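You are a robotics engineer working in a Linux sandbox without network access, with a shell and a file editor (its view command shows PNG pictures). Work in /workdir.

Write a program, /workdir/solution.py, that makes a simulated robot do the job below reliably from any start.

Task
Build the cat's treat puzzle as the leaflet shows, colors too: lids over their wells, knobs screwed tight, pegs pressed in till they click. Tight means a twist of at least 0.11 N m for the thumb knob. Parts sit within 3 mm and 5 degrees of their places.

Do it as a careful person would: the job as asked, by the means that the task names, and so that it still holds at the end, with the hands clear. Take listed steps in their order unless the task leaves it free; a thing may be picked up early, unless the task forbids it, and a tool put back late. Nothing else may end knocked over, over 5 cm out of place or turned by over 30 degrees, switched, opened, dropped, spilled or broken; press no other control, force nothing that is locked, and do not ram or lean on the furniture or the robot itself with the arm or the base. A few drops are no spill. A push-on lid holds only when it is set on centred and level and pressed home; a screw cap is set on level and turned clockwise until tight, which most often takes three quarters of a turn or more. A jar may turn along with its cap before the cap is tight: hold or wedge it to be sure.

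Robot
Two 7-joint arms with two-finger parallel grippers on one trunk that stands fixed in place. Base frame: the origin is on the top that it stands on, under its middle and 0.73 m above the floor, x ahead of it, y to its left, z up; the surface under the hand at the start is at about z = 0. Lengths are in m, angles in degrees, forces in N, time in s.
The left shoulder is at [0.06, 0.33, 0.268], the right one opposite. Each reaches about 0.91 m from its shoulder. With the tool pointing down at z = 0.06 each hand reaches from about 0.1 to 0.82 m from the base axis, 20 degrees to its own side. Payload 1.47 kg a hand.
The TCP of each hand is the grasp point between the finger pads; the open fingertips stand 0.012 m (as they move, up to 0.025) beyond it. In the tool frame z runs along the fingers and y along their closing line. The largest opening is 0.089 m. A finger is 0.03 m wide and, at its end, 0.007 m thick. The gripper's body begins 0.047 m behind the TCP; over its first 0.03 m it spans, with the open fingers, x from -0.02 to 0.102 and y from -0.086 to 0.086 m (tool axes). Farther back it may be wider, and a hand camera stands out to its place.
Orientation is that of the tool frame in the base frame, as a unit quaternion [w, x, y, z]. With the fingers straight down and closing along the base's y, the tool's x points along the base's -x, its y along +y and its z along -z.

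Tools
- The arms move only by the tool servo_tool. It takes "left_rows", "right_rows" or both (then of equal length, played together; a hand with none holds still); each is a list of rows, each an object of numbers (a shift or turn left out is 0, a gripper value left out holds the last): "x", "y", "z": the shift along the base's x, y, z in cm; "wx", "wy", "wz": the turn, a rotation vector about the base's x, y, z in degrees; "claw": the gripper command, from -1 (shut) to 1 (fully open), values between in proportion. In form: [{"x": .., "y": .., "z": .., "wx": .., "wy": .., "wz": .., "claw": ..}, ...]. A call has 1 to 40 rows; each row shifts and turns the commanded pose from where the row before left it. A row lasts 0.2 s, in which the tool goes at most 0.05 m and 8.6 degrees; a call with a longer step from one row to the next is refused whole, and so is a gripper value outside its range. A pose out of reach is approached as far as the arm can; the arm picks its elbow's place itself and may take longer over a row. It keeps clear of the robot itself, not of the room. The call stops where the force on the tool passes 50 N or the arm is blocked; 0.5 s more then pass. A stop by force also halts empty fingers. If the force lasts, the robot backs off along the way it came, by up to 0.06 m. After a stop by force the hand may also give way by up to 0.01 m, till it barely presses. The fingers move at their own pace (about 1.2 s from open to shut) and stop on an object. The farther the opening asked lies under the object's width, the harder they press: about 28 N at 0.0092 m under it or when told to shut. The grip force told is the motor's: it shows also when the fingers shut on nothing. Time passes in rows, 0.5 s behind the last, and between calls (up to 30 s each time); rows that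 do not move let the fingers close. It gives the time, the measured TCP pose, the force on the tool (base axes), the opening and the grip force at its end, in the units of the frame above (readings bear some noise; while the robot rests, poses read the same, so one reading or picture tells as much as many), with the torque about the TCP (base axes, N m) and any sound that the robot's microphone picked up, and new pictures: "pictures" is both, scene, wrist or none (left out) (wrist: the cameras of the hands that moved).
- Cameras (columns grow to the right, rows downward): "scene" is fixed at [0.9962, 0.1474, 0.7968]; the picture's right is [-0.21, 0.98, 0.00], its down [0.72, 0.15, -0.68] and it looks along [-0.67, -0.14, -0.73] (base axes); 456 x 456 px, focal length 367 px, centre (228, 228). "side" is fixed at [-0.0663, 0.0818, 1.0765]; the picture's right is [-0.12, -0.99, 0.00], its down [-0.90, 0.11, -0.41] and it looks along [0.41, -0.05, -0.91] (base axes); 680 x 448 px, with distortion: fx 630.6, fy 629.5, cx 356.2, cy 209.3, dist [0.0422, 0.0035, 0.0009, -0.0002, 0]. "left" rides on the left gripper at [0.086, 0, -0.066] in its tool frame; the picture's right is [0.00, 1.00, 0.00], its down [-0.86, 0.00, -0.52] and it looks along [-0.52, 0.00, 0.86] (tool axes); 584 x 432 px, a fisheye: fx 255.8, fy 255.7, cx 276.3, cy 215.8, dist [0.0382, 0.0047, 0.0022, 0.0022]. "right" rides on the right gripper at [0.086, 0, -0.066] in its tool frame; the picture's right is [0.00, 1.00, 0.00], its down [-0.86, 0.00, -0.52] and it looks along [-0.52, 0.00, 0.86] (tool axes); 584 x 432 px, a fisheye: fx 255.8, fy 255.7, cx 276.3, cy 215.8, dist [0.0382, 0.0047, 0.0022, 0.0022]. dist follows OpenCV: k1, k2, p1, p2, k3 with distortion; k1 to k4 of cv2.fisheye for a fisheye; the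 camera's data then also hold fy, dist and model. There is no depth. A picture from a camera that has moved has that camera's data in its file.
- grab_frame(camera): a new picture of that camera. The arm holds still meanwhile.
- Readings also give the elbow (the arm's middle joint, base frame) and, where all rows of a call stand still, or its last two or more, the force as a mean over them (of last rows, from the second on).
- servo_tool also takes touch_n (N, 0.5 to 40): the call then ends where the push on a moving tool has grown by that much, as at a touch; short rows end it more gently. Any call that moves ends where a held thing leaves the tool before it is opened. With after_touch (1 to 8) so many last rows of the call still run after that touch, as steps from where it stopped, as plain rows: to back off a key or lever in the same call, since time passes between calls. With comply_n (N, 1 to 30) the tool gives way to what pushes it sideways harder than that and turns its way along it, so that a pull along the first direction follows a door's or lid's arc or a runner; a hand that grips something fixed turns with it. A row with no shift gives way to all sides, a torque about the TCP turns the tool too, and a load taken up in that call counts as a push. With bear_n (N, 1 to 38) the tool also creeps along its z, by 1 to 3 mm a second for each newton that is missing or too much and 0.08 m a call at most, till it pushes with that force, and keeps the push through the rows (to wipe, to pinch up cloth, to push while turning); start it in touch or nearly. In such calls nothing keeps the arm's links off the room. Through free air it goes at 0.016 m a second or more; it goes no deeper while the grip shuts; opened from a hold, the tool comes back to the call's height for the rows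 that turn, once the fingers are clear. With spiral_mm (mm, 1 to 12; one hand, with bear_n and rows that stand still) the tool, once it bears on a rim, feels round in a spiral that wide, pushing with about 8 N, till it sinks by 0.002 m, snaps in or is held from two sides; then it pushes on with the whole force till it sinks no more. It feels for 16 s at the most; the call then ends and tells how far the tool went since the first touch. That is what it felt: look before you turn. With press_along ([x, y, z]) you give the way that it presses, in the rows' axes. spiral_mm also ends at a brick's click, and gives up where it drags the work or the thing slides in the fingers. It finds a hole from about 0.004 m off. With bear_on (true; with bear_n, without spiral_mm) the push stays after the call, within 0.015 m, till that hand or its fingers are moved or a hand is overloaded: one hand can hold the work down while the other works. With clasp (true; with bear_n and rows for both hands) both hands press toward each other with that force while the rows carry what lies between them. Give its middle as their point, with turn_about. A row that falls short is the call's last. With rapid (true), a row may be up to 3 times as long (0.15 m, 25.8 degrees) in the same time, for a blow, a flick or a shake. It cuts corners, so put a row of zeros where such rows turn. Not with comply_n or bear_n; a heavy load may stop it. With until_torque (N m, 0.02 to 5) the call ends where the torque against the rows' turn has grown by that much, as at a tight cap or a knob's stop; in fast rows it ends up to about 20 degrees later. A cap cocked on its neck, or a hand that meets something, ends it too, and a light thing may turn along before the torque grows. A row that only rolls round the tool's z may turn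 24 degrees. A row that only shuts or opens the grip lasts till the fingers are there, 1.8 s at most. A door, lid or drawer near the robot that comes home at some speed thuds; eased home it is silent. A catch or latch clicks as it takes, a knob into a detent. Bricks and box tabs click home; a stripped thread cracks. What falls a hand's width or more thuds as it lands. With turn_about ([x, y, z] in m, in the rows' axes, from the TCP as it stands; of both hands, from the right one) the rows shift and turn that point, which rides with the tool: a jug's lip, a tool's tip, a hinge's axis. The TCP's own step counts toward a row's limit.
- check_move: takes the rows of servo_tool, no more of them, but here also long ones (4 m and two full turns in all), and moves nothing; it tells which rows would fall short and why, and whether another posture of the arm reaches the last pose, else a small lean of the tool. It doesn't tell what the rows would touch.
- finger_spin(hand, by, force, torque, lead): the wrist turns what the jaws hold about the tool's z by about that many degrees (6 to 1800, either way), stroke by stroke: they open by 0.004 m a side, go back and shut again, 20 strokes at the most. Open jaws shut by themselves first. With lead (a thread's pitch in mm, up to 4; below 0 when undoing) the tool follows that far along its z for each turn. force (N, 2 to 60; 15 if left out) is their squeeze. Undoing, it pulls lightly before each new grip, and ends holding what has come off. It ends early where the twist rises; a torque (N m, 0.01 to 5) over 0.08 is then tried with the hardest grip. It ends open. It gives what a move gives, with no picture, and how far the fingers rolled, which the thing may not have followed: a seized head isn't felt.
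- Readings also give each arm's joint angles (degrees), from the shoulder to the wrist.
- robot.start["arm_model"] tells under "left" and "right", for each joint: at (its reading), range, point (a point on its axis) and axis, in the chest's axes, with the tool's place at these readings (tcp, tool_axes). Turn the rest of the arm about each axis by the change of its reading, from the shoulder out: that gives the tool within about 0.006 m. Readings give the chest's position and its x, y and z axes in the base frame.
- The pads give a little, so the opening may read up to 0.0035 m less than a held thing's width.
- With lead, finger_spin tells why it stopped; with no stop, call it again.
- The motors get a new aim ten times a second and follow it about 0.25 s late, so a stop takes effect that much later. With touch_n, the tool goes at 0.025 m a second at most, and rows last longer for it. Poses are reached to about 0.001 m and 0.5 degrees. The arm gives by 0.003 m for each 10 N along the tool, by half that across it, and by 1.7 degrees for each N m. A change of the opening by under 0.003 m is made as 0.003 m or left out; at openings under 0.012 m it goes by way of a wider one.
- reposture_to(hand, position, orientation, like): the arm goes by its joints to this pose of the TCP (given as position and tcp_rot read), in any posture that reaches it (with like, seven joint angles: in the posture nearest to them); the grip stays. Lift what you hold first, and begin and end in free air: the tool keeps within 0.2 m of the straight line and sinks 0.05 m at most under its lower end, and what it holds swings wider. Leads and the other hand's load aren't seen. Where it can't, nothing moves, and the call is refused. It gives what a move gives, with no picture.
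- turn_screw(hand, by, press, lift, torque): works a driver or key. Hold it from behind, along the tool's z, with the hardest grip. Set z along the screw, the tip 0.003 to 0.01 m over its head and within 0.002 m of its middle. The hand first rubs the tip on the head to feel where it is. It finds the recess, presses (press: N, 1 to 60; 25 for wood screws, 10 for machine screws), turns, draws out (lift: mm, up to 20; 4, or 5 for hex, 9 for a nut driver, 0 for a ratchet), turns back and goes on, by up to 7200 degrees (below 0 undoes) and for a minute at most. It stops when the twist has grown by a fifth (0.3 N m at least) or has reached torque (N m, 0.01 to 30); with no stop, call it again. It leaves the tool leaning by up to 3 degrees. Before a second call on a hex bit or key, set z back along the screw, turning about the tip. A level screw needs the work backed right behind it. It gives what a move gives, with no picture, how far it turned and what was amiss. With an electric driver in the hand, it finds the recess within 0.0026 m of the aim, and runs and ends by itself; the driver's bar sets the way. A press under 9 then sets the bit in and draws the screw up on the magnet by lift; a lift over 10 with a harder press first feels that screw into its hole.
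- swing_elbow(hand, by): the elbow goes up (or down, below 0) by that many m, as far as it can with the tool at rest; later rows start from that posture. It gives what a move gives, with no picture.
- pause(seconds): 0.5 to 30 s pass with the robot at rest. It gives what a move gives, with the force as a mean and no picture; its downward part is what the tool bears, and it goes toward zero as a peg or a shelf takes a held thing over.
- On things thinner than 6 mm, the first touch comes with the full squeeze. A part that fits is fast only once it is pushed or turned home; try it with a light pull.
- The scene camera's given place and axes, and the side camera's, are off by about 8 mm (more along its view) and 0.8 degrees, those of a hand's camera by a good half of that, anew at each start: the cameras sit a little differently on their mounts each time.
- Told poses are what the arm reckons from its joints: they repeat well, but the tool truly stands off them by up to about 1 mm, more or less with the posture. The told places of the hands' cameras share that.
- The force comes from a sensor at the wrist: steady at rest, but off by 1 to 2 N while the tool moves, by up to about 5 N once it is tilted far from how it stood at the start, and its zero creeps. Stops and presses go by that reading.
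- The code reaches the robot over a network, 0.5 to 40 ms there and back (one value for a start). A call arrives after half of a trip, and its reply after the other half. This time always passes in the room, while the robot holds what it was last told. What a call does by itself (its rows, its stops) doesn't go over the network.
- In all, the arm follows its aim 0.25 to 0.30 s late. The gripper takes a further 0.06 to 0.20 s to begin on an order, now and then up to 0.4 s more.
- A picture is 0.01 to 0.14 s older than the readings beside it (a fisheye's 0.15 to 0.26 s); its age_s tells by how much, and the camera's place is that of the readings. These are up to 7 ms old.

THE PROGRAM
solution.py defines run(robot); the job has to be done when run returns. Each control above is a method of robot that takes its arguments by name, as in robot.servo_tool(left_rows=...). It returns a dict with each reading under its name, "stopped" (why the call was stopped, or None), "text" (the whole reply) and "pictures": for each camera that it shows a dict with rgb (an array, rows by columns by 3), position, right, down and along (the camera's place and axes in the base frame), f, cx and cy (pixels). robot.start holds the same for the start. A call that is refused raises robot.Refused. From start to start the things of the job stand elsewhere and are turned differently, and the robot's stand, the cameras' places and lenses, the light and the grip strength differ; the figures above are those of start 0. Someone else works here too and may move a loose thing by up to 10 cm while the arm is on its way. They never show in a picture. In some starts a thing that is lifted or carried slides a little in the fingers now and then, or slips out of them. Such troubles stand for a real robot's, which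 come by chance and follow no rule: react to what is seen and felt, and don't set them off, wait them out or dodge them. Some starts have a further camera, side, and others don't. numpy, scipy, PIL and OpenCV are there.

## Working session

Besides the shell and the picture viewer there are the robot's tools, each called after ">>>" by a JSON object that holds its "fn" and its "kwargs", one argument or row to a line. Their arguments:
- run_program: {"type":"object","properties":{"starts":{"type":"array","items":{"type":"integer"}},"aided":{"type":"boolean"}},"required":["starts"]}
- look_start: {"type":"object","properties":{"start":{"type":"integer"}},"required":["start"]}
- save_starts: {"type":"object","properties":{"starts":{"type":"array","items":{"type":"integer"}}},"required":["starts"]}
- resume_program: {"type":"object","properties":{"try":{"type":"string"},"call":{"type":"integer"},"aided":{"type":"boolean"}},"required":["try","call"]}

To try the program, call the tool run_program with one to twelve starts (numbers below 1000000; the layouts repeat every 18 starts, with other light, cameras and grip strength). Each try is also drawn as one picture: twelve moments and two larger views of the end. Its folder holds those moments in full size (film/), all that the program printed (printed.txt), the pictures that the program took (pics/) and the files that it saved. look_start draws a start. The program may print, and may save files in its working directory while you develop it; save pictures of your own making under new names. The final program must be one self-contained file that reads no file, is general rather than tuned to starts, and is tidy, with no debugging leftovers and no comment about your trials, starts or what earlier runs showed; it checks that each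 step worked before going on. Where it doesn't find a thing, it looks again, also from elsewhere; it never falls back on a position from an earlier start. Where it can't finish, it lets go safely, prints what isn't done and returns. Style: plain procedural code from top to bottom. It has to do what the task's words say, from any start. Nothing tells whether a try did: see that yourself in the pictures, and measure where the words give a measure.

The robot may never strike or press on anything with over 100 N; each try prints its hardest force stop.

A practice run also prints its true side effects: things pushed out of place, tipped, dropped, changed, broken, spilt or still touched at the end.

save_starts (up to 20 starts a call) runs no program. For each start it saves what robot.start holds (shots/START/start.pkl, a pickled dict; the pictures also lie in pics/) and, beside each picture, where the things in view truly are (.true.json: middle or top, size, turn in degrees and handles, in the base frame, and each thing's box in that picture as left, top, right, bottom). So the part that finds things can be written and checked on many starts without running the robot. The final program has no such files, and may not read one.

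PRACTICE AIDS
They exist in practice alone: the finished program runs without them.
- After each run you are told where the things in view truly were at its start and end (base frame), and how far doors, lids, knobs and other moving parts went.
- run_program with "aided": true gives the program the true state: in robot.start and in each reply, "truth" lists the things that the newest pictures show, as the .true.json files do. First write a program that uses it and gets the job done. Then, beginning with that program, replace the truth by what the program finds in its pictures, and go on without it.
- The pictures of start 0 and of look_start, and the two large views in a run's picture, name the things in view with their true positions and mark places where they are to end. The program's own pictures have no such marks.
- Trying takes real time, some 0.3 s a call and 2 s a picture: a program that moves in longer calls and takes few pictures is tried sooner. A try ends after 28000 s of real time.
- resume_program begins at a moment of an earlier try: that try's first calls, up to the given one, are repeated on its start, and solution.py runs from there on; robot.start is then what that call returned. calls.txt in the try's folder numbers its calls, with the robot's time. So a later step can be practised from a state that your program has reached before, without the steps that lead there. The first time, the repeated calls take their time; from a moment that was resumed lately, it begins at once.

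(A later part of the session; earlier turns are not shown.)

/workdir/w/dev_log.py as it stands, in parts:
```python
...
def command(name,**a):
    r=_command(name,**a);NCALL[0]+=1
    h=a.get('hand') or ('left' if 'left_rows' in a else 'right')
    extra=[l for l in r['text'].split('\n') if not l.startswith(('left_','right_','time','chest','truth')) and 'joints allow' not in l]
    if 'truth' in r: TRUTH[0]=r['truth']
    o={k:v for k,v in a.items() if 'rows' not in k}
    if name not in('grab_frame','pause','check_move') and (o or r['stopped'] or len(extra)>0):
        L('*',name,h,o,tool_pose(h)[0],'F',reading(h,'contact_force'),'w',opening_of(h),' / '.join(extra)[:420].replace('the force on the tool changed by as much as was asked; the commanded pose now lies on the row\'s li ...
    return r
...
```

```bash
cd /workdir/w; ls ../runs | tail -3; grep -n -E "stop|FORGET|DOUBT|FOUND|SHORT|ODD|False|None" ../runs/011_start0/log.txt | grep -v "TOUCH" | cut -c1-260 | head -70
```

```text
010_start0
011_start0
011_start1
25:  42   67.3   travel SHORT right [[0.4046 0.1581 0.1769] tilt20.0 yaw-109.9] [[0.4034 0.1549 0.2506] tilt19.5 yaw-111.2] [ 58.8  55.4  -7.7  28.2   1.  115.4 -15.2]
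34:  60   90.6   FOUND <teal lid [ 0.5543 -0.3235  0.0135] tilt16.0 yaw-119.5> 0.83
35:  60   90.6   FOUND <teal lid [ 0.3608 -0.3491  0.0152] tilt2.4 yaw-12.8> 0.78
36:  60   90.6   FOUND <white knob [ 0.213  -0.2463  0.0191] tilt0.2 yaw19.2> 0.76
37:  60   90.6   FOUND <white knob [ 0.2204 -0.133   0.019 ] tilt2.3 yaw7.9> 0.76
38:  60   90.6   FOUND <red cup [0.2063 0.2539 0.0269] tilt0.8 yaw19.9> 0.58
39:  60   90.6   FOUND <yellow cup [0.2068 0.0946 0.0291] tilt1.4 yaw19.8> 0.66
40:  60   90.6   FOUND <blue cup [0.2529 0.3561 0.0286] tilt1.1 yaw22.2> 0.52
41:  60   90.6   FOUND <orange short peg [ 0.339  -0.2185  0.0182] tilt89.5 yaw-127.7> 0.8
42:  60   90.6   FOUND <orange short peg [ 0.4293 -0.3466  0.0185] tilt87.7 yaw-114.9> 0.62
43:  60   90.6   FOUND <green tall peg [ 0.492  -0.0963  0.0179] tilt90.3 yaw-55.2> 0.79
44:  60   90.6   FOUND <green tall peg [ 0.3772 -0.2469  0.0178] tilt89.9 yaw86.0> 0.76
45:  60   90.6   FOUND <brown post [0.4754 0.2803 0.0586] tilt0.4 yaw89.4> 0.59
46:  60   90.6   FOUND <brown post [0.4752 0.3503 0.0587] tilt0.1 yaw89.5> 0.54
47:  60   90.6   FOUND <white drum [0.3263 0.4478 0.0446] tilt0.7 yaw4.1> 0.64
203: 134  380.2       * finger_spin right {'hand': 'right', 'by': 900, 'lead': 1.25, 'torque': 0.16} [0.3661 0.1718 0.0805] F [-0.1  0.1  0. ] w 0.0416 fingers rolled: 349.0 / strokes: 4 / stopped: the twist at the wrist rose to the torque asked for
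234: 155  417.4   < put_down None cpu0.5 
284: 176  594.7       * finger_spin right {'hand': 'right', 'by': 900, 'lead': 1.25, 'torque': 0.16} [0.3669 0.0746 0.0773] F [ 0.1  0.4 -0.3] w 0.0413 fingers rolled: 333.0 / strokes: 4 / stopped: the twist at the wrist rose to the torque asked for
298: 184  612.2   travel ODD right [ 67.1 -48.8 -54.1 123.6 -37.3  90.2 -65.5] [  4.3608 -22.5189 -12.8098 126.6383  -5.0504  75.3874 -96.2452]
315: 197  640.0     travel ODD left [  61.1  -13.2  -62.5  150.9   -0.3   51.6 -143. ] [  15.8874   -6.6365  -16.3889  150.8332   12.1378   52.2464 -152.963 ]
317: 200  644.2   < put_down None cpu0.5 
450: 264  740.9   < put_down None cpu0.5 
511: 291  784.5     travel ODD right [ 114.4  -19.6 -114.2  127.3  -19.7   61.7   13.3] [ 13.2824   8.4781 -15.6985 128.1377   1.9036  58.6954  -3.756 ]
517: 294  788.7     travel ODD right [ 53.9 -16.7 -68.  151.   -1.6  31.9  11.9] [  5.9133  -6.5447 -17.9029 149.8641  22.3585  34.9865  -5.8396]
528: 302  801.3     travel ODD right [ 56.4 -26.9 -74.4 162.2  51.1  38.4  44.6] [ 10.7125  -7.424  -27.9904 159.7457  68.6648  57.1626  32.3778]
552: 315  826.0     travel ODD right [ 63.8 -46.1 -53.1 124.2 -35.3  88.1 -67.3] [  4.3608 -22.5189 -12.8098 126.6383  -5.0504  75.3874 -96.2452]
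589: 333  865.7       * servo_tool left {} [ 0.4417 -0.0737  0.0975] F [-0.5  0.5 -0.8] w 0.0383 heard: snap / stops so far: 1, the hardest at 50 N / stopped in row 3 (left hand): the force on the tool passed its limit at 50 N (the readings are from after the 
593: 336  869.4       * servo_tool left {} [ 0.4504 -0.0468  0.1266] F [-0.2  0.3 -1.1] w 0.0119 stops so far: 1, the hardest at 50 N
604: 339  876.5   * servo_tool left {} [0.4198 0.4    0.2999] F [-0.9  0.4 -1.2] w 0.0119 stops so far: 1, the hardest at 50 N
606: 340  879.4     * servo_tool right {} [ 0.3395 -0.192   0.0974] F [-0.1  0.4 -0.2] w 0.0343 stops so far: 1, the hardest at 50 N
612: 343  884.1     * servo_tool right {} [ 0.3114 -0.1953  0.0971] F [-0.1  0.5 -0.1] w 0.0305 stops so far: 1, the hardest at 50 N
619: 346  887.3       * servo_tool right {} [ 0.3347 -0.2115  0.0972] F [-0.2  0.5 -0.2] w 0.0305 stops so far: 1, the hardest at 50 N
620: 347  888.1       * servo_tool right {} [ 0.3346 -0.2115  0.0965] F [-0.4  0.5 -0.2] w 0.0305 stops so far: 1, the hardest at 50 N
621: 348  888.9       * servo_tool right {} [ 0.335  -0.2122  0.0977] F [0.  0.3 0. ] w 0.0305 stops so far: 1, the hardest at 50 N
622: 349  892.0       * servo_tool right {'touch_n': 4} [ 0.3355 -0.2125  0.0355] F [0.  0.5 0. ] w 0.0305 stops so far: 1, the hardest at 50 N
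623: 350  893.2       * servo_tool right {} [ 0.3354 -0.2124  0.0354] F [-0.1  0.6  0. ] w 0.0181 stops so far: 1, the hardest at 50 N
625: 351  894.8     * servo_tool right {} [ 0.3354 -0.2128  0.0593] F [-0.4  0.7 -0.3] w 0.0181 stops so far: 1, the hardest at 50 N
628: 352  897.0     * servo_tool right {} [ 0.3147 -0.1659  0.0504] F [0.  0.4 0. ] w 0.0181 stops so far: 1, the hardest at 50 N
629: 352  897.0     travel ODD right [ 96.8 -24.6 -71.8 160.1 -42.8  35.9 -78.9] [  46.1498  -10.1377  -14.535   162.4313   -5.9521   27.7289 -105.3382]
631: 354  899.9     * servo_tool right {} [ 0.3148 -0.1664  0.0347] F [-0.4  0.6 -0.1] w 0.0265 stops so far: 1, the hardest at 50 N
632: 355  901.7     * servo_tool right {} [ 0.3142 -0.1657  0.0957] F [-0.3  0.6 -0.3] w 0.0265 stops so far: 1, the hardest at 50 N
633: 355  901.7   < put_down None cpu0.5 
636: 356  904.5     * servo_tool right {} [ 0.3199 -0.1438  0.096 ] F [-0.3  0.4 -0.2] w 0.0265 stops so far: 1, the hardest at 50 N
642: 359  910.6     * servo_tool right {} [ 0.3313 -0.1799  0.0975] F [-0.2  0.5 -0.3] w 0.0305 stops so far: 1, the hardest at 50 N
649: 362  912.8       * servo_tool right {} [ 0.331  -0.1776  0.0975] F [-0.1  0.6 -0.2] w 0.0305 stops so far: 1, the hardest at 50 N
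650: 363  913.5       * servo_tool right {} [ 0.331  -0.1779  0.0974] F [-0.1  0.6 -0.1] w 0.0305 stops so far: 1, the hardest at 50 N
651: 364  914.3       * servo_tool right {} [ 0.3297 -0.1782  0.0972] F [ 0.1  0.7 -0.2] w 0.0305 stops so far: 1, the hardest at 50 N
652: 365  917.5       * servo_tool right {'touch_n': 4} [ 0.3315 -0.1778  0.036 ] F [-0.1  0.6  0. ] w 0.0305 stops so far: 1, the hardest at 50 N
653: 366  918.8       * servo_tool right {} [ 0.3314 -0.1777  0.0359] F [-0.1  0.5  0. ] w 0.0175 stops so far: 1, the hardest at 50 N
655: 367  920.4     * servo_tool right {} [ 0.3317 -0.1782  0.0606] F [-0.2  0.5 -0.6] w 0.0175 stops so far: 1, the hardest at 50 N
658: 368  924.2     * servo_tool right {} [ 0.3742 -0.2517  0.0985] F [-0.4  0.5 -0.1] w 0.0175 stops so far: 1, the hardest at 50 N
659: 368  924.2     travel ODD right [ 61.3 -44.4 -85.2 165.1  23.6  27.2  63.6] [ 11.127   -6.8794 -28.111  159.6152  69.2564  57.2517  31.7714]
678: 371  931.9     * servo_tool left {} [ 0.3938 -0.1794  0.1722] F [-0.1  0.7 -0.8] w 0.0321 stops so far: 1, the hardest at 50 N
682: 374  933.9       * servo_tool left {} [ 0.3941 -0.1801  0.1731] F [-0.4  0.6 -0.9] w 0.0321 stops so far: 1, the hardest at 50 N
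683: 375  934.7       * servo_tool left {} [ 0.395  -0.1797  0.1732] F [-0.3  0.4 -1. ] w 0.0321 stops so far: 1, the hardest at 50 N
684: 376  935.5       * servo_tool left {} [ 0.3938 -0.1803  0.172 ] F [-0.4  0.8 -1. ] w 0.0321 stops so far: 1, the hardest at 50 N
685: 377  938.4       * servo_tool left {'touch_n': 4} [ 0.3856 -0.2138  0.1247] F [-0.3  0.9 -0.9] w 0.0321 stops so far: 1, the hardest at 50 N
686: 378  939.8       * servo_tool left {} [ 0.3852 -0.2138  0.1247] F [-1.5  1.  -0.5] w 0.0175 stops so far: 1, the hardest at 50 N
688: 379  941.0     * servo_tool right {} [ 0.3745 -0.2518  0.0985] F [-0.3  0.5  0. ] w 0.0343 stops so far: 1, the hardest at 50 N
689: 380  942.6     * servo_tool right {} [ 0.3611 -0.2991  0.1334] F [-0.4  0.6  0. ] w 0.0343 stops so far: 1, the hardest at 50 N
690: 381  949.1     * servo_tool right {} [ 0.4209 -0.4005  0.2997] F [-0.3  0.5 -0.3] w 0.0343 stops so far: 1, the hardest at 50 N
691: 381  949.1     travel ODD right [ 74.4 -56.6 -55.1 122.6 -43.7  96.2 -59.7] [  4.3608 -22.5189 -12.8098 126.6383  -5.0504  75.3874 -96.2452]
692: 382  951.3     * reposture_to right {'hand': 'right', 'position': [0.42, -0.39990000000000003, 0.3], 'orientation': [np.float64(0.0), np.float64(0.7071067811865475), np.float64(0.7071067811865475), np.float64(0.0)], 'like': [4.3607981146414225, -22.518916
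696: 383  954.4       * servo_tool left {} [ 0.405  -0.0301  0.1015] F [-0.6  0.3 -1. ] w 0.0175 stops so far: 1, the hardest at 50 N
717: 386  956.6       * servo_tool left {} [ 0.4038 -0.0295  0.0923] F [-0.3  0.4 -1.1] w 0.0175 stops so far: 1, the hardest at 50 N
718: 387  957.4       * servo_tool left {} [ 0.4046 -0.0303  0.0929] F [-0.4  0.2 -1.1] w 0.0175 stops so far: 1, the hardest at 50 N
719: 388  958.2       * servo_tool left {} [ 0.4041 -0.0305  0.0929] F [-0.3  0.2 -0.9] w 0.0175 stops so far: 1, the hardest at 50 N
728: 390  961.2     * servo_tool left {} [ 0.4036 -0.0298  0.0851] F [-0.6  0.4 -1. ] w 0.0257 stops so far: 1, the hardest at 50 N
729: 391  962.8     * servo_tool left {} [ 0.4036 -0.03    0.1453] F [-0.4  0.5 -1.4] w 0.0257 stops so far: 1, the hardest at 50 N
731: 392  964.0       * servo_tool left {} [ 0.4036 -0.03    0.1452] F [-0.3  0.3 -1. ] w 0.0 stops so far: 1, the hardest at 50 N
```

View /workdir/runs/011_start0/film.png

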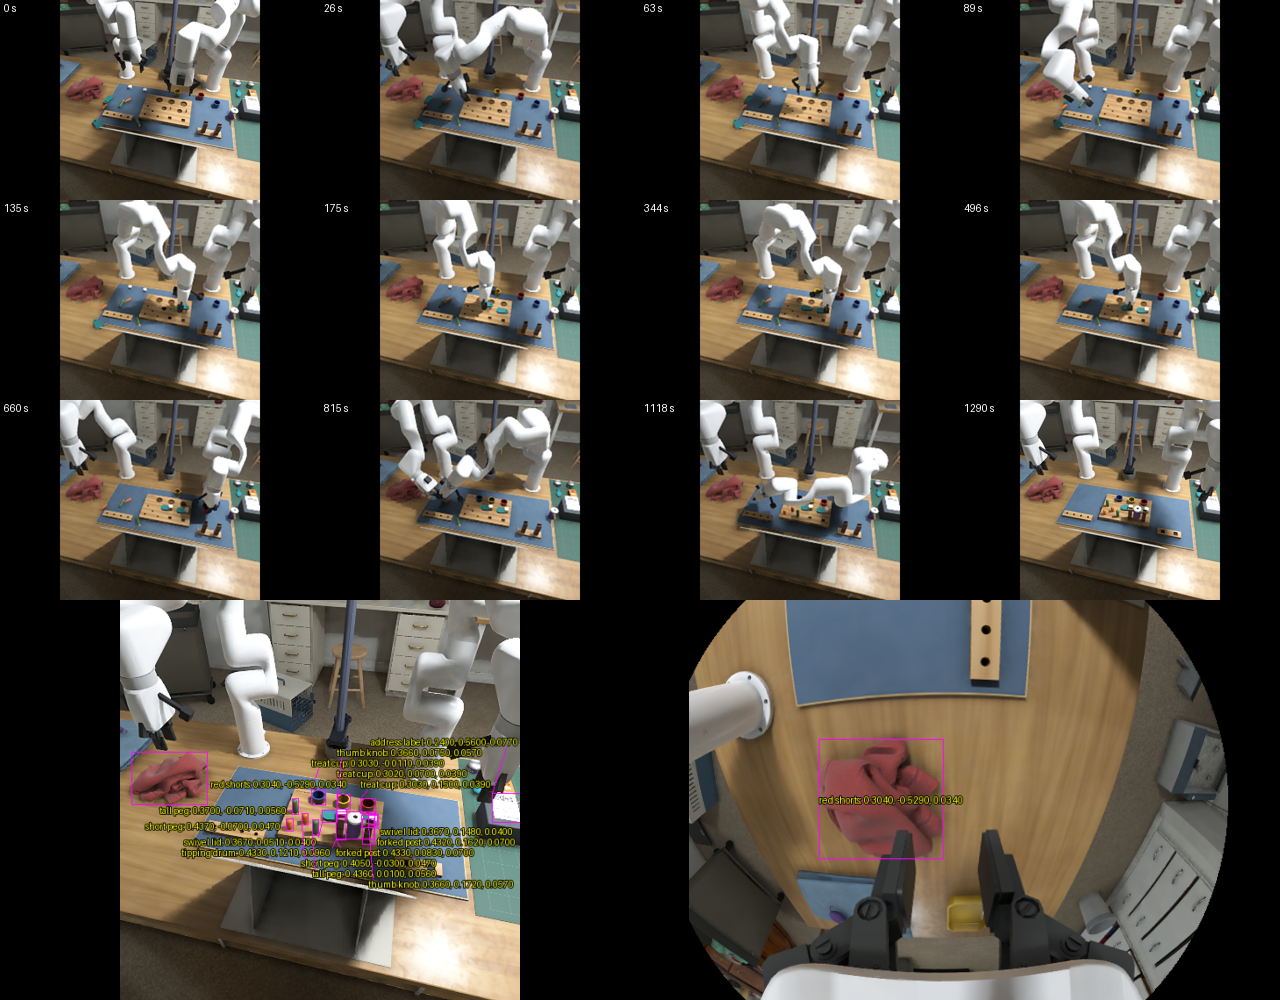

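```bash
cd /workdir/w; ls -l --time-style=full-iso ../runs/011_start0/{solution.py,view0.pkl,log.txt,film.png} ../runs/011_start1/{solution.py,view0.pkl,log.txt,film.png}; sed -i "s/'truth')) and/'truth','stops so far')) and/" dev_log.py; cat > lg.sh <<'E'
#!/bin/bash
# lg.sh run from to
sed -n "$2,$3p" ../runs/$1/log.txt | grep -v -E '\{\} .*w [0-9.]+ stops so far: [0-9]+, the hardest at [0-9]+ N$' | sed -E 's/stops so far: [0-9]+, the hardest at [0-9]+ N( \/ )?//; s/ +/ /g' | cut -c1-${4:-230}
E
chmod +x lg.sh; ./lg.sh 011_start0 528 605 330
```

```text
-rw-r--r-- 1 agent agent 1309953 1970-01-01 00:00:00.000000000 +0000 ../runs/011_start0/film.png
-rw-r--r-- 1 agent agent  106661 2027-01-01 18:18:48.095366698 +0000 ../runs/011_start0/log.txt
-rw-r--r-- 1 agent agent   92283 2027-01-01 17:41:20.669190755 +0000 ../runs/011_start0/solution.py
-rw-r--r-- 1 agent agent  348283 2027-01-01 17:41:31.428811041 +0000 ../runs/011_start0/view0.pkl
-rw-r--r-- 1 agent agent 1331569 1970-01-01 00:00:00.000000000 +0000 ../runs/011_start1/film.png
-rw-r--r-- 1 agent agent  155605 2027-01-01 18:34:07.426781145 +0000 ../runs/011_start1/log.txt
-rw-r--r-- 1 agent agent   92283 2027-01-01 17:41:20.609368382 +0000 ../runs/011_start1/solution.py
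-rw-r--r-- 1 agent agent  377418 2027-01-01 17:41:31.486554972 +0000 ../runs/011_start1/view0.pkl
 302 801.3 travel ODD right [ 56.4 -26.9 -74.4 162.2 51.1 38.4 44.6] [ 10.7125 -7.424 -27.9904 159.7457 68.6648 57.1626 32.3778]
 304 802.4 shoot right 63
 304 802.4 fit fitted_across [0.3] moved [-0.1 -0.2 0.8] [-0. -0. 0.]
 304 802.4 fit fitted_across [0.3] moved [-0.1 -0.1 0.6] [-1.3 0.3 0. ]
 304 802.4 fit fitted_across [0.27] moved [-0.1 -0.2 0.8] [ 2.8 -0.7 0. ]
 304 802.4 fit fitted_across [0.25] moved [-0.1 -0.1 0.5] [-3.5 0.9 -0. ]
 304 802.4 fit fitted_across [0.26] moved [ 0.1 0.2 -0.9] [ 2.9 -0.8 0. ]
 304 802.4 fit fitted_across [0.19] moved [-0.1 0. 0. ] [-3.3 0.9 -0. ]
 304 802.4 fit fitted_across [0.3] moved [-0.4 -0.8 4.1] [ 0.8 -0.2 0. ]
 304 802.4 fit fitted_across [0.24] moved [-0.1 -0.3 1.8] [-4.3 1.1 -0. ]
 304 802.4 fit fitted_across [0.21] moved [-0.4 0.2 -0.3] [-6.2 1.6 -0. ]
 304 802.4 fit fitted_across [0.25] moved [-0. -0.1 0.4] [-1.7 0.5 -0. ]
 304 802.4 fit fitted_across [0.2] moved [-0.6 -0.6 2.8] [-3.5 0.9 -0. ]
 304 802.4 fit fitted_across [0.21] moved [-0.2 0.4 -1.6] [ 3. -0.8 0. ]
 304 802.4 fit fitted_across [0.21] moved [-0.2 0.3 -1.7] [ 3.5 -0.9 0. ]
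 304 802.4 fit fitted_across [0.23] moved [-0.2 0.4 -1.5] [ 1.1 -0.3 0. ]
 304 802.4 fit fitted_across [0.21] moved [-0.2 0.3 -1.6] [ 5. -1.3 0. ]
 304 802.4 fit fitted_across [0.21] moved [-0.7 0.4 -1. ] [-1.8 0.5 -0. ]
 304 802.4 measure_grip True grip [11.3806 0.0526 19.3898] axis [-1. -0.0029 0.0013] x [-0.0031 0.9874 -0.1582]
 307 810.1 shoot left 64
 307 810.1 fit fitted_across [0.56] moved [ 0.3 0.2 -0.5] [-0. -0. 0.]
 307 810.1 > close_on (left,<orange short peg [ 0.3813 -0.2305 0.1003] tilt35.5 yaw172.4>,<build w0.018 c0.00 room0.0 op0.032>)
 311 815.5 * servo_tool left {'touch_n': 4} [ 0.3849 -0.2138 0.1245] F [-0.3 0.1 -0.7] w 0.0316 
 312 816.9 < close_on True cpu0.0 grip [ 0.0432 0. 54.7501] axis [ 0.0008 0.003 -1. ] x [-0.1581 -0.9874 -0.0031]
 315 826.0 travel ODD right [ 63.8 -46.1 -53.1 124.2 -35.3 88.1 -67.3] [ 4.3608 -22.5189 -12.8098 126.6383 -5.0504 75.3874 -96.2452]
 315 826.0 < hand_over True cpu0.6 
 315 826.0 > set_in (left,<step short peg orange [ 0.072 -0.12 -0.012]>)
 315 826.0 > line_up (left,<step short peg orange [ 0.072 -0.12 -0.012]>)
 318 830.4 shoot left 65
 318 830.4 fit fitted_across [0.4] moved [-0.4 -0.1 0.4] [-0. 0. 0.]
 318 830.4 fit fitted_across [0.4] moved [-0.2 -0.1 0.2] [-0.5 1.2 -0. ]
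 318 830.4 fit fitted_across [0.35] moved [-2. -0.6 1.9] [-5.8 14.9 -0.1]
 318 830.4 fit fitted_across [0.33] moved [ 2.3 0.9 -2.5] [ 2.1 -5.3 0. ]
 318 830.4 fit fitted_across [0.16] moved [ 0.1 0. -0.1] [ 0.2 -0.4 0. ]
 318 830.4 fit fitted_across [0.08] moved [-0.2 -0. 0.2] [ 0. -0. 0.]
 318 830.4 fit fitted_across [0.41] moved [-2.5 -1. 2.5] [ 0.4 -1. 0. ]
 318 830.4 fit fitted_across [0.23] moved [-2.7 -0.8 2.4] [ 0.2 -0.6 0. ]
 318 830.4 fit fitted_across [0.42] moved [ 1.2 0.5 -1.2] [-0.6 1.6 -0. ]
 318 830.4 fit fitted_across [0.14] moved [ 0.7 0.5 -0.7] [ 0.3 -0.7 0. ]
 318 830.4 fit fitted_across [0.43] moved [ 4.6 1.9 -4.9] [ 4.6 -11.7 0. ]
 318 830.4 fit fitted_across [0.24] moved [ 0.4 0.4 -0.4] [-1.2 3.1 -0. ]
 318 830.4 fit fitted_across [0.2] moved [-0.6 -0. 0.4] [-0.1 0.3 -0. ]
 318 830.4 fit fitted_across [0.36] moved [-1. -0.4 1. ] [ 0.3 -0.8 0. ]
 318 830.4 fit fitted_across [0.16] moved [-0.7 0. 0.5] [ 0.3 -0.8 0. ]
 318 830.4 fit fitted_across [0.46] moved [ 3.1 1.3 -3.2] [ 3.2 -8.2 0. ]
 318 830.4 measure_grip True grip [-0.369 -0.0109 54.3684] axis [ 0.0011 0.0029 -1. ] x [-0.1581 -0.9874 -0.0031]
 318 830.4 rims [120] of [120]
 318 830.4 measure_base True [0.3648 0.0501 0.0338] [-0.01 -0.03 0.3 ]
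 321 833.1 < line_up [[ 0.072 -0.12 -0.012] tilt180.0 yaw-60.0] cpu0.5 
 321 833.1 > lower_in (left,[[ 0.072 -0.12 -0.012] tilt180.0 yaw-60.0],<step short peg orange [ 0.072 -0.12 -0.012]>)
 321 833.1 height_over 15.4
 322 834.5 * servo_tool left {'touch_n': 4} [ 0.4386 -0.0687 0.0853] F [-0.1 -0.1 -0.9] w 0.0181 stopped in row 5 (left hand): TOUCH
 322 834.5 height_over 8.8
 323 836.1 * servo_tool left {'bear_n': 10, 'press_along': [0, 0, -1]} [ 0.4386 -0.0691 0.0817] F [-2.3 2.6 10. ] w 0.0181 
 323 836.1 height_over 8.0
 324 852.9 * servo_tool left {'bear_n': 10, 'press_along': [0, 0, -1], 'spiral_mm': 4} [ 0.4359 -0.0706 0.0781] F [-0.6 3.4 7.7] w 0.0181 the left tool went since the first touch: [-0.0028, -0.0014, -0.0036]
 324 852.9 height_over 3.8
 324 852.9 < lower_in True cpu0.1 
 326 856.1 > press_home (left,<orange short peg [ 0.4374 -0.0695 0.0469] tilt0.0 yaw120.3>)
 331 861.7 * servo_tool left {'touch_n': 4} [ 0.4381 -0.0695 0.1007] F [ 0. 0.5 -0.4] w 0.0 stopped in row 5 (left hand): TOUCH
 332 864.7 * servo_tool left {'bear_n': 38} [ 0.4449 -0.073 0.0999] F [-3.6 8.1 38.3] w 0.0 
 333 865.7 * servo_tool left {} [ 0.4417 -0.0737 0.0975] F [-0.5 0.5 -0.8] w 0.0383 heard: snap / stopped in row 3 (left hand): the force on the tool passed its limit at 50 N (the readings are from after the stop); the commanded pose is now the measured one
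 333 865.7 < press_home True cpu0.0 
 333 865.7 > sits_right (left,<orange short peg [ 0.4374 -0.0695 0.0469] tilt0.0 yaw120.3>)
 335 866.9 shoot left 66
 338 870.6 shoot left 67
 338 870.6 rims [107, 135] of [108, 135]
 338 870.6 measure_base True [0.3646 0.0502 0.0341] [-0.01 -0.02 0.2 ]
 338 870.6 fit sits_right [0.6 0.64] moved [ 0.3 -0.5 0.1] [0. 0. 2.]
 338 870.6 fit <genexpr> [0.58 0.7 ] moved [ 0.5 -0.2 0.9] [ 1.1 -0.4 0.5]
 338 870.6 < sits_right True cpu0.3 
 338 870.6 < set_in True cpu0.9 
 338 870.6 < build True cpu2.9 
 338 870.6 > build (<step short peg orange [ 0.04 -0.08 -0.012]>)
 338 870.6 best_grasp right <orange short peg [ 0.339 -0.2185 0.0182] tilt89.5 yaw-127.7> <move w0.018 c1.76 room6.0 op0.030> [[ 0.3332 -0.214 0.0363] tilt0.5 yaw-37.7]
 339 876.5 > pick (right,<orange short peg [ 0.339 -0.2185 0.0182] tilt89.5 yaw-127.7>,<step short peg orange [ 0.04 -0.08 -0.012]>,<move w0.018 c1.76 room6.0 op0.030>)
```

View /workdir/runs/011_start1/film.png

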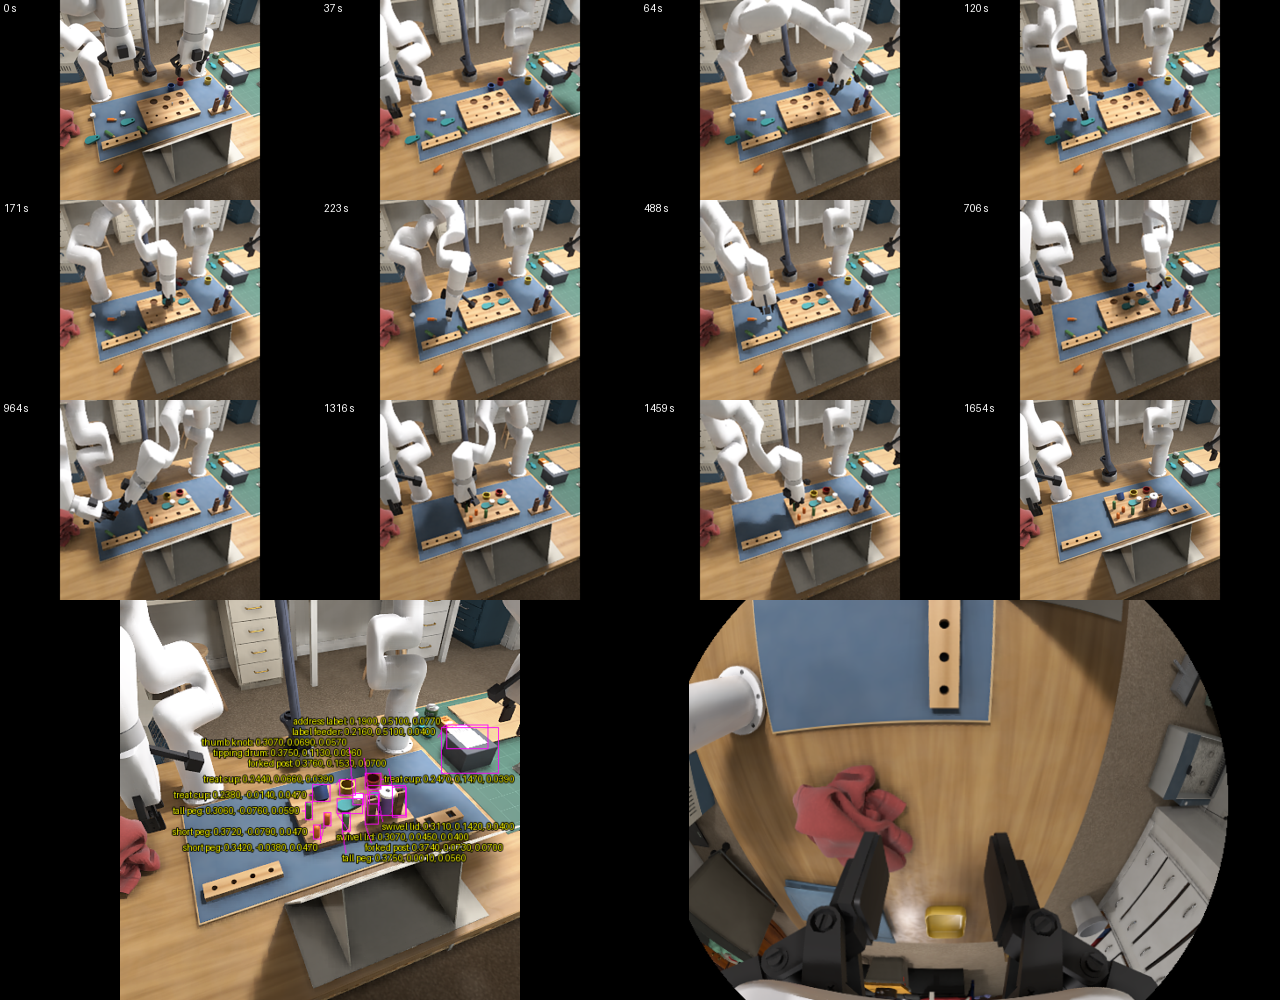

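```bash
cd /workdir/w; for r in 011_start0 011_start1; do echo == $r; awk '/> lower_in.*peg/{p=1} /> sits_right/{p=0} /< set_in/{p=0} p' ../runs/$r/log.txt | grep -v -E '\{\} .*w [0-9.]+ stops so far: [0-9]+, the hardest at [0-9]+ N$' | grep -v -E "fit |rims|shoot"| sed -E "s/stops so far: [0-9]+, the hardest at [0-9]+ N( \/ )?//; s/ +/ /g; s/, 'press_along': \[0, 0, -1\]//; s/\* servo_tool//; s/stopped in row . \(.* hand\)//" | cut -c1-170; done
```

```text
== 011_start0
 321 833.1 > lower_in (left,[[ 0.072 -0.12 -0.012] tilt180.0 yaw-60.0],<step short peg orange [ 0.072 -0.12 -0.012]>)
 321 833.1 height_over 15.4
 322 834.5  left {'touch_n': 4} [ 0.4386 -0.0687 0.0853] F [-0.1 -0.1 -0.9] w 0.0181 : TOUCH
 322 834.5 height_over 8.8
 323 836.1  left {'bear_n': 10} [ 0.4386 -0.0691 0.0817] F [-2.3 2.6 10. ] w 0.0181 
 323 836.1 height_over 8.0
 324 852.9  left {'bear_n': 10, 'spiral_mm': 4} [ 0.4359 -0.0706 0.0781] F [-0.6 3.4 7.7] w 0.0181 the left tool went since the first touch: [-0.0028, -0.0014, -0.0036]
 324 852.9 height_over 3.8
 324 852.9 < lower_in True cpu0.1 
 326 856.1 > press_home (left,<orange short peg [ 0.4374 -0.0695 0.0469] tilt0.0 yaw120.3>)
 331 861.7  left {'touch_n': 4} [ 0.4381 -0.0695 0.1007] F [ 0. 0.5 -0.4] w 0.0 : TOUCH
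 332 864.7  left {'bear_n': 38} [ 0.4449 -0.073 0.0999] F [-3.6 8.1 38.3] w 0.0 
 333 865.7  left {} [ 0.4417 -0.0737 0.0975] F [-0.5 0.5 -0.8] w 0.0383 heard: snap / : the force on the tool passed its limit at 50 N (the readings are from after the st
 333 865.7 < press_home True cpu0.0 
 388 958.2 > lower_in (left,[[ 0.04 -0.08 -0.012] tilt180.0 yaw-60.0],<step short peg orange [ 0.04 -0.08 -0.012]>)
 388 958.2 height_over 15.0
 389 959.7  left {'touch_n': 4} [ 0.4036 -0.0298 0.0852] F [-0.3 0.4 -1. ] w 0.0175 : TOUCH
 389 959.7 height_over 7.3
 389 959.7 height_over 7.3
 389 959.7 height_over 7.3
 389 959.7 < lower_in True cpu0.0 
 391 962.8 > press_home (left,<orange short peg [ 0.4051 -0.0298 0.0471] tilt0.0 yaw120.3>)
 396 968.4  left {'touch_n': 4} [ 0.4054 -0.0305 0.1038] F [-0.5 0.4 -1. ] w 0.0 : TOUCH
 397 971.4  left {'bear_n': 38} [ 0.4114 -0.0356 0.0998] F [-4.9 6. 37.8] w 0.0 
 398 972.4  left {} [ 0.4105 -0.0346 0.0971] F [-0.3 0.1 -0.9] w 0.0 heard: snap / : the force on the tool passed its limit at 50 N (the readings are from after the stop)
 398 972.4 < press_home True cpu0.0 
 435 1042.1 > lower_in (left,[[ 0.072 -0.04 -0.012] tilt180.0 yaw-15.0],<step tall peg green [ 0.072 -0.04 -0.012]>)
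 435 1042.1 height_over 14.9
 436 1043.7  left {'touch_n': 4} [0.4371 0.0102 0.1009] F [ 0.3 -0.6 -4.8] w 0.0181 : TOUCH
 436 1043.7 height_over 5.7
 436 1043.7 height_over 5.7
 436 1043.7 height_over 5.7
 436 1043.7 < lower_in True cpu0.0 
 438 1046.8 > press_home (left,<green tall peg [0.437 0.0106 0.0554] tilt0.0 yaw165.3>)
 443 1052.5  left {'touch_n': 4} [0.4382 0.0102 0.1199] F [-0.2 0.3 -1. ] w 0.0 : TOUCH
 444 1055.4  left {'bear_n': 38} [0.4435 0.0054 0.114 ] F [-6.1 5.8 38.1] w 0.0 heard: snap / 
 445 1057.2 < press_home True cpu0.0 
 483 1126.5 > lower_in (left,[[ 0.005 -0.12 -0.012] tilt180.0 yaw-75.0],<step tall peg green [ 0.005 -0.12 -0.012]>)
 483 1126.5 height_over 14.5
 484 1128.0  left {'touch_n': 4} [ 0.3694 -0.0702 0.1015] F [ 0.5 -0.3 -4.9] w 0.0181 : TOUCH
 484 1128.0 height_over 6.6
 484 1128.0 height_over 6.6
 484 1128.0 height_over 6.6
 484 1128.0 < lower_in True cpu0.0 
 486 1130.8 > press_home (left,<green tall peg [ 0.3703 -0.07 0.0553] tilt0.2 yaw105.3>)
 491 1136.5  left {'touch_n': 4} [ 0.3696 -0.0712 0.1189] F [ 0.1 0.4 -1.4] w 0.0 : TOUCH
 492 1139.5  left {'bear_n': 38} [ 0.3745 -0.0762 0.1157] F [ 0.9 4.9 37.3] w 0.0 
 493 1140.4  left {} [ 0.3717 -0.0756 0.1133] F [ 0.2 0.3 -1.4] w 0.0408 heard: snap / : the force on the tool passed its limit at 50 N (the readings are from after the s
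 493 1140.4 < press_home True cpu0.0 
== 011_start1
 336 906.2 > lower_in (left,[[ 0.072 -0.12 -0.012] tilt180.0 yaw-15.0],<step short peg orange [ 0.072 -0.12 -0.012]>)
 336 906.2 height_over 15.1
 337 907.7  left {'touch_n': 4} [ 0.3872 -0.12 0.0837] F [ 0.1 -0.3 0.1] w 0.0175 : TOUCH
 337 907.7 height_over 6.6
 337 907.7 height_over 6.6
 337 907.7 height_over 6.6
 337 907.7 < lower_in True cpu0.0 
 339 910.9 > press_home (left,<orange short peg [ 0.3875 -0.1198 0.0468] tilt0.3 yaw165.1>)
 344 916.8  left {'touch_n': 4} [ 0.388 -0.1195 0.1023] F [-0.6 0.7 0. ] w 0.0 : TOUCH
 345 919.7  left {'bear_n': 38} [ 0.3935 -0.1245 0.0994] F [-2.7 7.2 36.1] w 0.0 
 346 920.7  left {} [ 0.3923 -0.1224 0.0973] F [-0.3 1. 0.3] w 0.024 heard: snap / : the force on the tool passed its limit at 50 N (the readings are from after the stop)
 346 920.7 < press_home True cpu0.0 
 384 987.7 > lower_in (left,[[ 0.04 -0.08 -0.012] tilt180.0 yaw-75.0],<step short peg orange [ 0.04 -0.08 -0.012]>)
 384 987.7 height_over 15.1
 385 989.0  left {'touch_n': 4} [ 0.3558 -0.0798 0.0857] F [-0.3 0.4 0.3] w 0.0181 : TOUCH
 385 989.0 height_over 9.3
 386 990.5  left {'bear_n': 10} [ 0.356 -0.0799 0.0823] F [-3.3 4.8 9.3] w 0.0181 
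 386 990.5 height_over 8.2
 387 1007.3  left {'bear_n': 10, 'spiral_mm': 4} [ 0.356 -0.0766 0.0784] F [ -3.3 -12.9 4.8] w 0.0181 the left tool went since the first touch: [0.0002, 0.0034, -0.0039] 
 387 1007.3 height_over 3.1
 387 1007.3 < lower_in True cpu0.0 
 389 1010.4 > press_home (left,<orange short peg [ 0.355 -0.0798 0.0469] tilt0.2 yaw105.0>)
 394 1015.7  left {'touch_n': 4} [ 0.3553 -0.0794 0.1037] F [-0.7 0.6 -0.1] w 0.0 : TOUCH
 395 1018.6  left {'bear_n': 38} [ 0.3622 -0.0883 0.0951] F [-1.1 2. 37.6] w 0.0 heard: snap / 
 396 1020.4 < press_home True cpu0.0 
 432 1084.2 > lower_in (left,[[ 0.072 -0.04 -0.012] tilt180.0 yaw-0.0],<step tall peg green [ 0.072 -0.04 -0.012]>)
 432 1084.2 height_over 15.0
 433 1085.7  left {'touch_n': 4} [ 0.387 -0.0386 0.1 ] F [ 0.6 0. -4.8] w 0.0181 : TOUCH
 433 1085.7 height_over 5.8
 433 1085.7 height_over 5.8
 433 1085.7 height_over 5.8
 433 1085.7 < lower_in True cpu0.0 
 435 1089.3 > press_home (left,<green tall peg [ 0.3869 -0.0394 0.0552] tilt0.1 yaw180.0>)
 440 1094.7  left {'touch_n': 4} [ 0.387 -0.0388 0.1193] F [-0.7 0.7 0. ] w 0.0 : TOUCH
 441 1097.6  left {'bear_n': 38} [ 0.3937 -0.0457 0.1131] F [-4.7 4.4 38. ] w 0.0 heard: snap / 
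 442 1099.4 < press_home True cpu0.0 
 492 1187.4 > lower_in (left,[[ 0.005 -0.12 -0.012] tilt180.0 yaw-120.0],<step tall peg green [ 0.005 -0.12 -0.012]>)
 492 1187.4 height_over 15.7
 493 1188.8  left {'touch_n': 4} [ 0.3203 -0.12 0.1028] F [-0.4 0.3 -1.4] w 0.0181 : TOUCH
 493 1188.8 height_over 8.8
 494 1190.3  left {'bear_n': 10} [ 0.3217 -0.121 0.1 ] F [-0.5 3.1 9.3] w 0.0181 
 494 1190.3 height_over 8.7
 495 1207.1  left {'bear_n': 10, 'spiral_mm': 4} [ 0.3237 -0.1206 0.0943] F [-7.6 1.9 10.2] w 0.0181 the left tool went since the first touch: [0.002, 0.0007, -0.0053] / 
 495 1207.1 height_over 3.2
 495 1207.1 < lower_in True cpu0.0 
 497 1210.0 > press_home (left,<green tall peg [ 0.3201 -0.1203 0.0554] tilt0.1 yaw60.0>)
 502 1215.3  left {'touch_n': 4} [ 0.3199 -0.1202 0.1173] F [-0.9 0.7 0.6] w 0.0 : TOUCH
 503 1218.3  left {'bear_n': 38} [ 0.3248 -0.1284 0.116 ] F [-2.4 3.8 37.7] w 0.0 
 504 1219.8 < press_home False cpu0.0 
 530 1252.3 > lower_in (left,[[ 0.005 -0.12 -0.012] tilt180.0 yaw-120.0],<step tall peg green [ 0.005 -0.12 -0.012]>)
 530 1252.3 height_over 12.8
 531 1253.6  left {'touch_n': 4} [ 0.3215 -0.1228 0.1021] F [-0.8 -0.5 -1.6] w 0.0181 : TOUCH
 531 1253.6 height_over 9.0
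 532 1255.1  left {'bear_n': 10} [ 0.3231 -0.1234 0.099 ] F [-2. 1.8 9.2] w 0.0181 
 532 1255.1 height_over 8.6
 533 1271.9  left {'bear_n': 10, 'spiral_mm': 4} [ 0.3261 -0.1228 0.0944] F [-8.7 0.9 9.4] w 0.0181 the left tool went since the first touch: [0.003, 0.0004, -0.0046] / 
 533 1271.9 height_over 4.0
 533 1271.9 < lower_in True cpu0.0 
 535 1275.0 > press_home (left,<green tall peg [ 0.3221 -0.1217 0.0538] tilt0.3 yaw60.6>)
 539 1279.6  left {'touch_n': 4} [ 0.3217 -0.122 0.1179] F [-1.3 0.5 0.4] w 0.0 : TOUCH
 540 1282.5  left {'bear_n': 38} [ 0.3264 -0.1297 0.1168] F [-4.7 4.3 38.2] w 0.0 
 541 1284.1 < press_home False cpu0.0 
 569 1317.4 > lower_in (left,[[ 0.005 -0.12 -0.012] tilt180.0 yaw-135.0],<step tall peg green [ 0.005 -0.12 -0.012]>)
 569 1317.4 height_over 14.5
 570 1319.1  left {'touch_n': 4} [ 0.3238 -0.1238 0.103 ] F [-0.6 -2.1 -1.1] w 0.0175 : TOUCH
 570 1319.1 height_over 9.2
 571 1320.7  left {'bear_n': 10} [ 0.324 -0.1242 0.0989] F [-1.6 0.9 9.7] w 0.0175 
 571 1320.7 height_over 7.8
 572 1337.4  left {'bear_n': 10, 'spiral_mm': 4} [ 0.3268 -0.1259 0.0942] F [-0.5 7.1 6.6] w 0.0181 the left tool went since the first touch: [0.0027, -0.0017, -0.0048] /
 572 1337.4 height_over 2.3
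 572 1337.4 < lower_in True cpu0.1 
 574 1340.8 > press_home (left,<green tall peg [ 0.3219 -0.1228 0.0553] tilt0.1 yaw45.4>)
 579 1346.4  left {'touch_n': 4} [ 0.3218 -0.1233 0.1174] F [-1.3 0.9 0.1] w 0.0 : TOUCH
 580 1349.4  left {'bear_n': 38} [ 0.3259 -0.1306 0.1161] F [-4.8 4.9 38.1] w 0.0 
 581 1350.9 < press_home False cpu0.0 
 609 1384.2 > lower_in (left,[[ 0.005 -0.12 -0.012] tilt180.0 yaw-150.0],<step tall peg green [ 0.005 -0.12 -0.012]>)
 609 1384.2 height_over 13.0
 610 1385.9  left {'touch_n': 4} [ 0.3213 -0.1249 0.1001] F [-1.2 0.2 -0.8] w 0.0181 : TOUCH
 610 1385.9 height_over 6.3
 610 1385.9 height_over 6.3
 610 1385.9 height_over 6.3
 610 1385.9 < lower_in True cpu0.0 
 612 1388.8 > press_home (left,<green tall peg [ 0.3208 -0.1254 0.0552] tilt0.1 yaw30.1>)
 616 1393.5  left {'touch_n': 4} [ 0.3206 -0.1262 0.1195] F [-1. 0.6 -0.2] w 0.0 : TOUCH
 617 1396.5  left {'bear_n': 38} [ 0.3237 -0.1332 0.1139] F [-5.1 4.3 36.3] w 0.0 heard: snap / 
 618 1398.0 < press_home True cpu0.0 
 696 1506.8 > lower_in (right,[[ 0.005 -0.12 -0.012] tilt180.0 yaw-135.0],<step tall peg green [ 0.005 -0.12 -0.012]>)
 696 1506.8 height_over 14.6
 697 1508.4  right {'touch_n': 4} [ 0.3058 -0.0764 0.104 ] F [ 1.1 -0.8 -2.8] w 0.0181 : TOUCH
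 697 1508.4 height_over 6.7
 697 1508.4 height_over 6.7
 697 1508.4 height_over 6.7
 697 1508.4 < lower_in True cpu0.0 
 699 1511.0 > press_home (right,<green tall peg [ 0.3053 -0.0759 0.0563] tilt0.0 yaw42.8>)
 704 1516.6  right {'touch_n': 4} [ 0.3056 -0.0759 0.1218] F [ 0.2 -0.9 -1.9] w 0.0 : TOUCH
 705 1519.5  right {'bear_n': 38} [ 0.3123 -0.0685 0.1165] F [-1.5 -3.4 37.2] w 0.0 
 706 1521.1 < press_home False cpu0.0 
```

```bash
cd /workdir/w; grep -E "measure_base|> build|< build|find_base_again|> put_down|> search|FORGET|DOUBT|SHORT|< sits_right" ../runs/011_start1/log.txt | sed -E 's/ +/ /g' | cut -c1-130 | tail -75; grep -n "heard: snap" ../runs/011_start1/log.txt | cut -c1-30
```

```text
 268 799.8 measure_base True [0.3151 0.0007 0.0336] [-0.01 -0.13 0.16]
 278 811.8 measure_base True [0.3151 0.0006 0.0338] [-0.01 -0.13 0.08]
 278 811.8 < sits_right True cpu0.4 
 278 811.8 < build True cpu5.9 
 278 811.8 > build (<step cup blue [-0.062 -0.06 -0.014]>)
 293 836.0 measure_base True [0.3153 0.0007 0.0339] [-0.01 -0.13 -0. ]
 304 848.4 measure_base True [0.3152 0.0002 0.034 ] [ 0.23 -0.13 0.16]
 304 848.4 < sits_right True cpu0.4 
 304 848.4 < build True cpu2.1 
 304 848.4 > build (<step short peg orange [ 0.072 -0.12 -0.012]>)
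 333 903.7 measure_base True [0.3154 0.0002 0.0341] [ 0.23 -0.13 0.05]
 351 925.4 measure_base True [0.3154 0.0001 0.0338] [-0.09 -0.13 -0.01]
 351 925.4 < sits_right True cpu0.3 
 351 925.4 < build True cpu2.6 
 351 925.4 > build (<step short peg orange [ 0.04 -0.08 -0.012]>)
 381 985.1 measure_base True [0.315 0.0001 0.0337] [-0.09 -0.13 0.04]
 401 1025.3 measure_base True [0.3149 0.0001 0.0336] [ 0.01 -0.12 0.11]
 401 1025.3 < sits_right True cpu0.4 
 401 1025.3 < build True cpu2.1 
 401 1025.3 > build (<step tall peg green [ 0.072 -0.04 -0.012]>)
 431 1083.3 measure_base True [0.315 0.0006 0.0335] [ 0.01 -0.12 -0.05]
 447 1104.7 measure_base True [0.3154 0.0002 0.0339] [ 0.01 -0.12 0.01]
 447 1104.7 < sits_right True cpu0.4 
 447 1104.7 < build True cpu3.2 
 447 1104.7 > build (<step tall peg green [ 0.005 -0.12 -0.012]>)
 458 1127.2 > put_down (right)
 489 1184.8 measure_base True [ 0.3151 -0.0003 0.0339] [ 0.01 -0.12 0.01]
 509 1224.9 measure_base True [ 0.3152 -0.0003 0.0338] [ 0.27 -0.12 0.01]
 512 1229.1 measure_base True [ 0.3153 -0.0003 0.0338] [ 0.27 -0.12 0. ]
 512 1229.1 < sits_right False cpu0.6 
 527 1249.3 measure_base True [ 0.3159 -0.0016 0.0328] [ 0.27 -0.12 0.58]
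 546 1288.8 measure_base True [ 0.316 -0.0028 0.0339] [ 0.26 -0.12 0.41]
 549 1292.4 measure_base True [ 0.3161 -0.0028 0.034 ] [ 0.08 -0.12 0.41]
 549 1292.4 < sits_right False cpu0.7 
 566 1314.8 measure_base True [ 0.3161 -0.0028 0.034 ] [ 0.08 -0.12 0.41]
 586 1355.6 measure_base True [ 0.3156 -0.0053 0.0339] [ 0.08 -0.12 0.13]
 589 1359.2 measure_base True [ 0.3156 -0.0053 0.0339] [ 0.08 -0.11 0.13]
 589 1359.2 < sits_right False cpu0.7 
 606 1381.6 measure_base True [ 0.3156 -0.0053 0.0339] [ 0.08 -0.11 0.13]
 623 1402.7 measure_base True [ 0.3154 -0.0074 0.0339] [ 0.08 -0.11 -0.14]
 626 1406.5 measure_base True [ 0.3155 -0.0075 0.0339] [ 0.08 -0.11 -0.15]
 626 1406.5 < sits_right False cpu0.7 
 641 1426.5 measure_base False [ 0.3155 -0.0075 0.0339] [ 0.08 -0.11 -0.15]
 641 1426.5 > find_base_again (left)
 644 1430.7 measure_base True [0.3119 0.0432 0.034 ] [ 0. 0. -0.33]
 644 1430.7 < find_base_again None cpu0.6 
 644 1430.7 FORGET <green tall peg [ 0.3274 -0.0022 0.2045] tilt20.2 yaw45.9>
 644 1430.7 > search ()
 666 1464.8 measure_base False [0.3119 0.0432 0.034 ] [ 0. 0. -0.33]
 666 1464.8 > find_base_again (right)
 669 1468.9 measure_base True [0.3038 0.0435 0.0344] [-0. 0. -2.1]
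 669 1468.9 < find_base_again None cpu0.5 
 669 1468.9 FORGET <green tall peg [0.3046 0.0568 0.2037] tilt20.0 yaw30.3>
 669 1468.9 > search ()
 691 1502.8 measure_base True [0.3051 0.0442 0.0346] [ 0. -0. -2.21]
 694 1505.0 measure_base True [0.305 0.0442 0.0348] [ 0. -0. -2.23]
 711 1526.2 measure_base True [0.3047 0.044 0.0346] [ 0. -0. -2.27]
 714 1529.9 measure_base True [0.3048 0.044 0.0345] [ 0. -0. -2.27]
 714 1529.9 < sits_right False cpu0.6 
 714 1529.9 < build False cpu25.5 
 714 1529.9 > build (<step post brown [ 0.068 0.112 -0.014]>)
 730 1553.0 measure_base True [0.305 0.0443 0.0337] [ 0. -0. -2.04]
 742 1578.3 measure_base True [0.3048 0.0445 0.0337] [ 0. -0. -2.08]
 742 1578.3 < sits_right True cpu0.4 
 742 1578.3 < build True cpu1.6 
 742 1578.3 > build (<step post brown [ 0.068 0.032 -0.014]>)
 757 1600.7 measure_base True [0.3047 0.0444 0.0343] [ 0. -0. -2.23]
 768 1613.0 measure_base True [0.3046 0.0442 0.0339] [ 0. -0. -2.03]
 768 1613.0 < sits_right True cpu0.4 
 768 1613.0 < build True cpu1.6 
 768 1613.0 > build (<step drum white [0.068 0.072 0.025]>)
 783 1637.4 measure_base True [0.3048 0.0445 0.034 ] [ 0. -0. -2.05]
 794 1649.7 measure_base True [0.3047 0.0449 0.0341] [ 0. -0. -2.04]
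 794 1649.7 < sits_right True cpu1.0 
 794 1649.7 < build True cpu2.5 
609: 346  920.7       * servo_
726: 395 1018.6       * servo_
826: 441 1097.6       * servo_
1230: 617 1396.5       * servo
```

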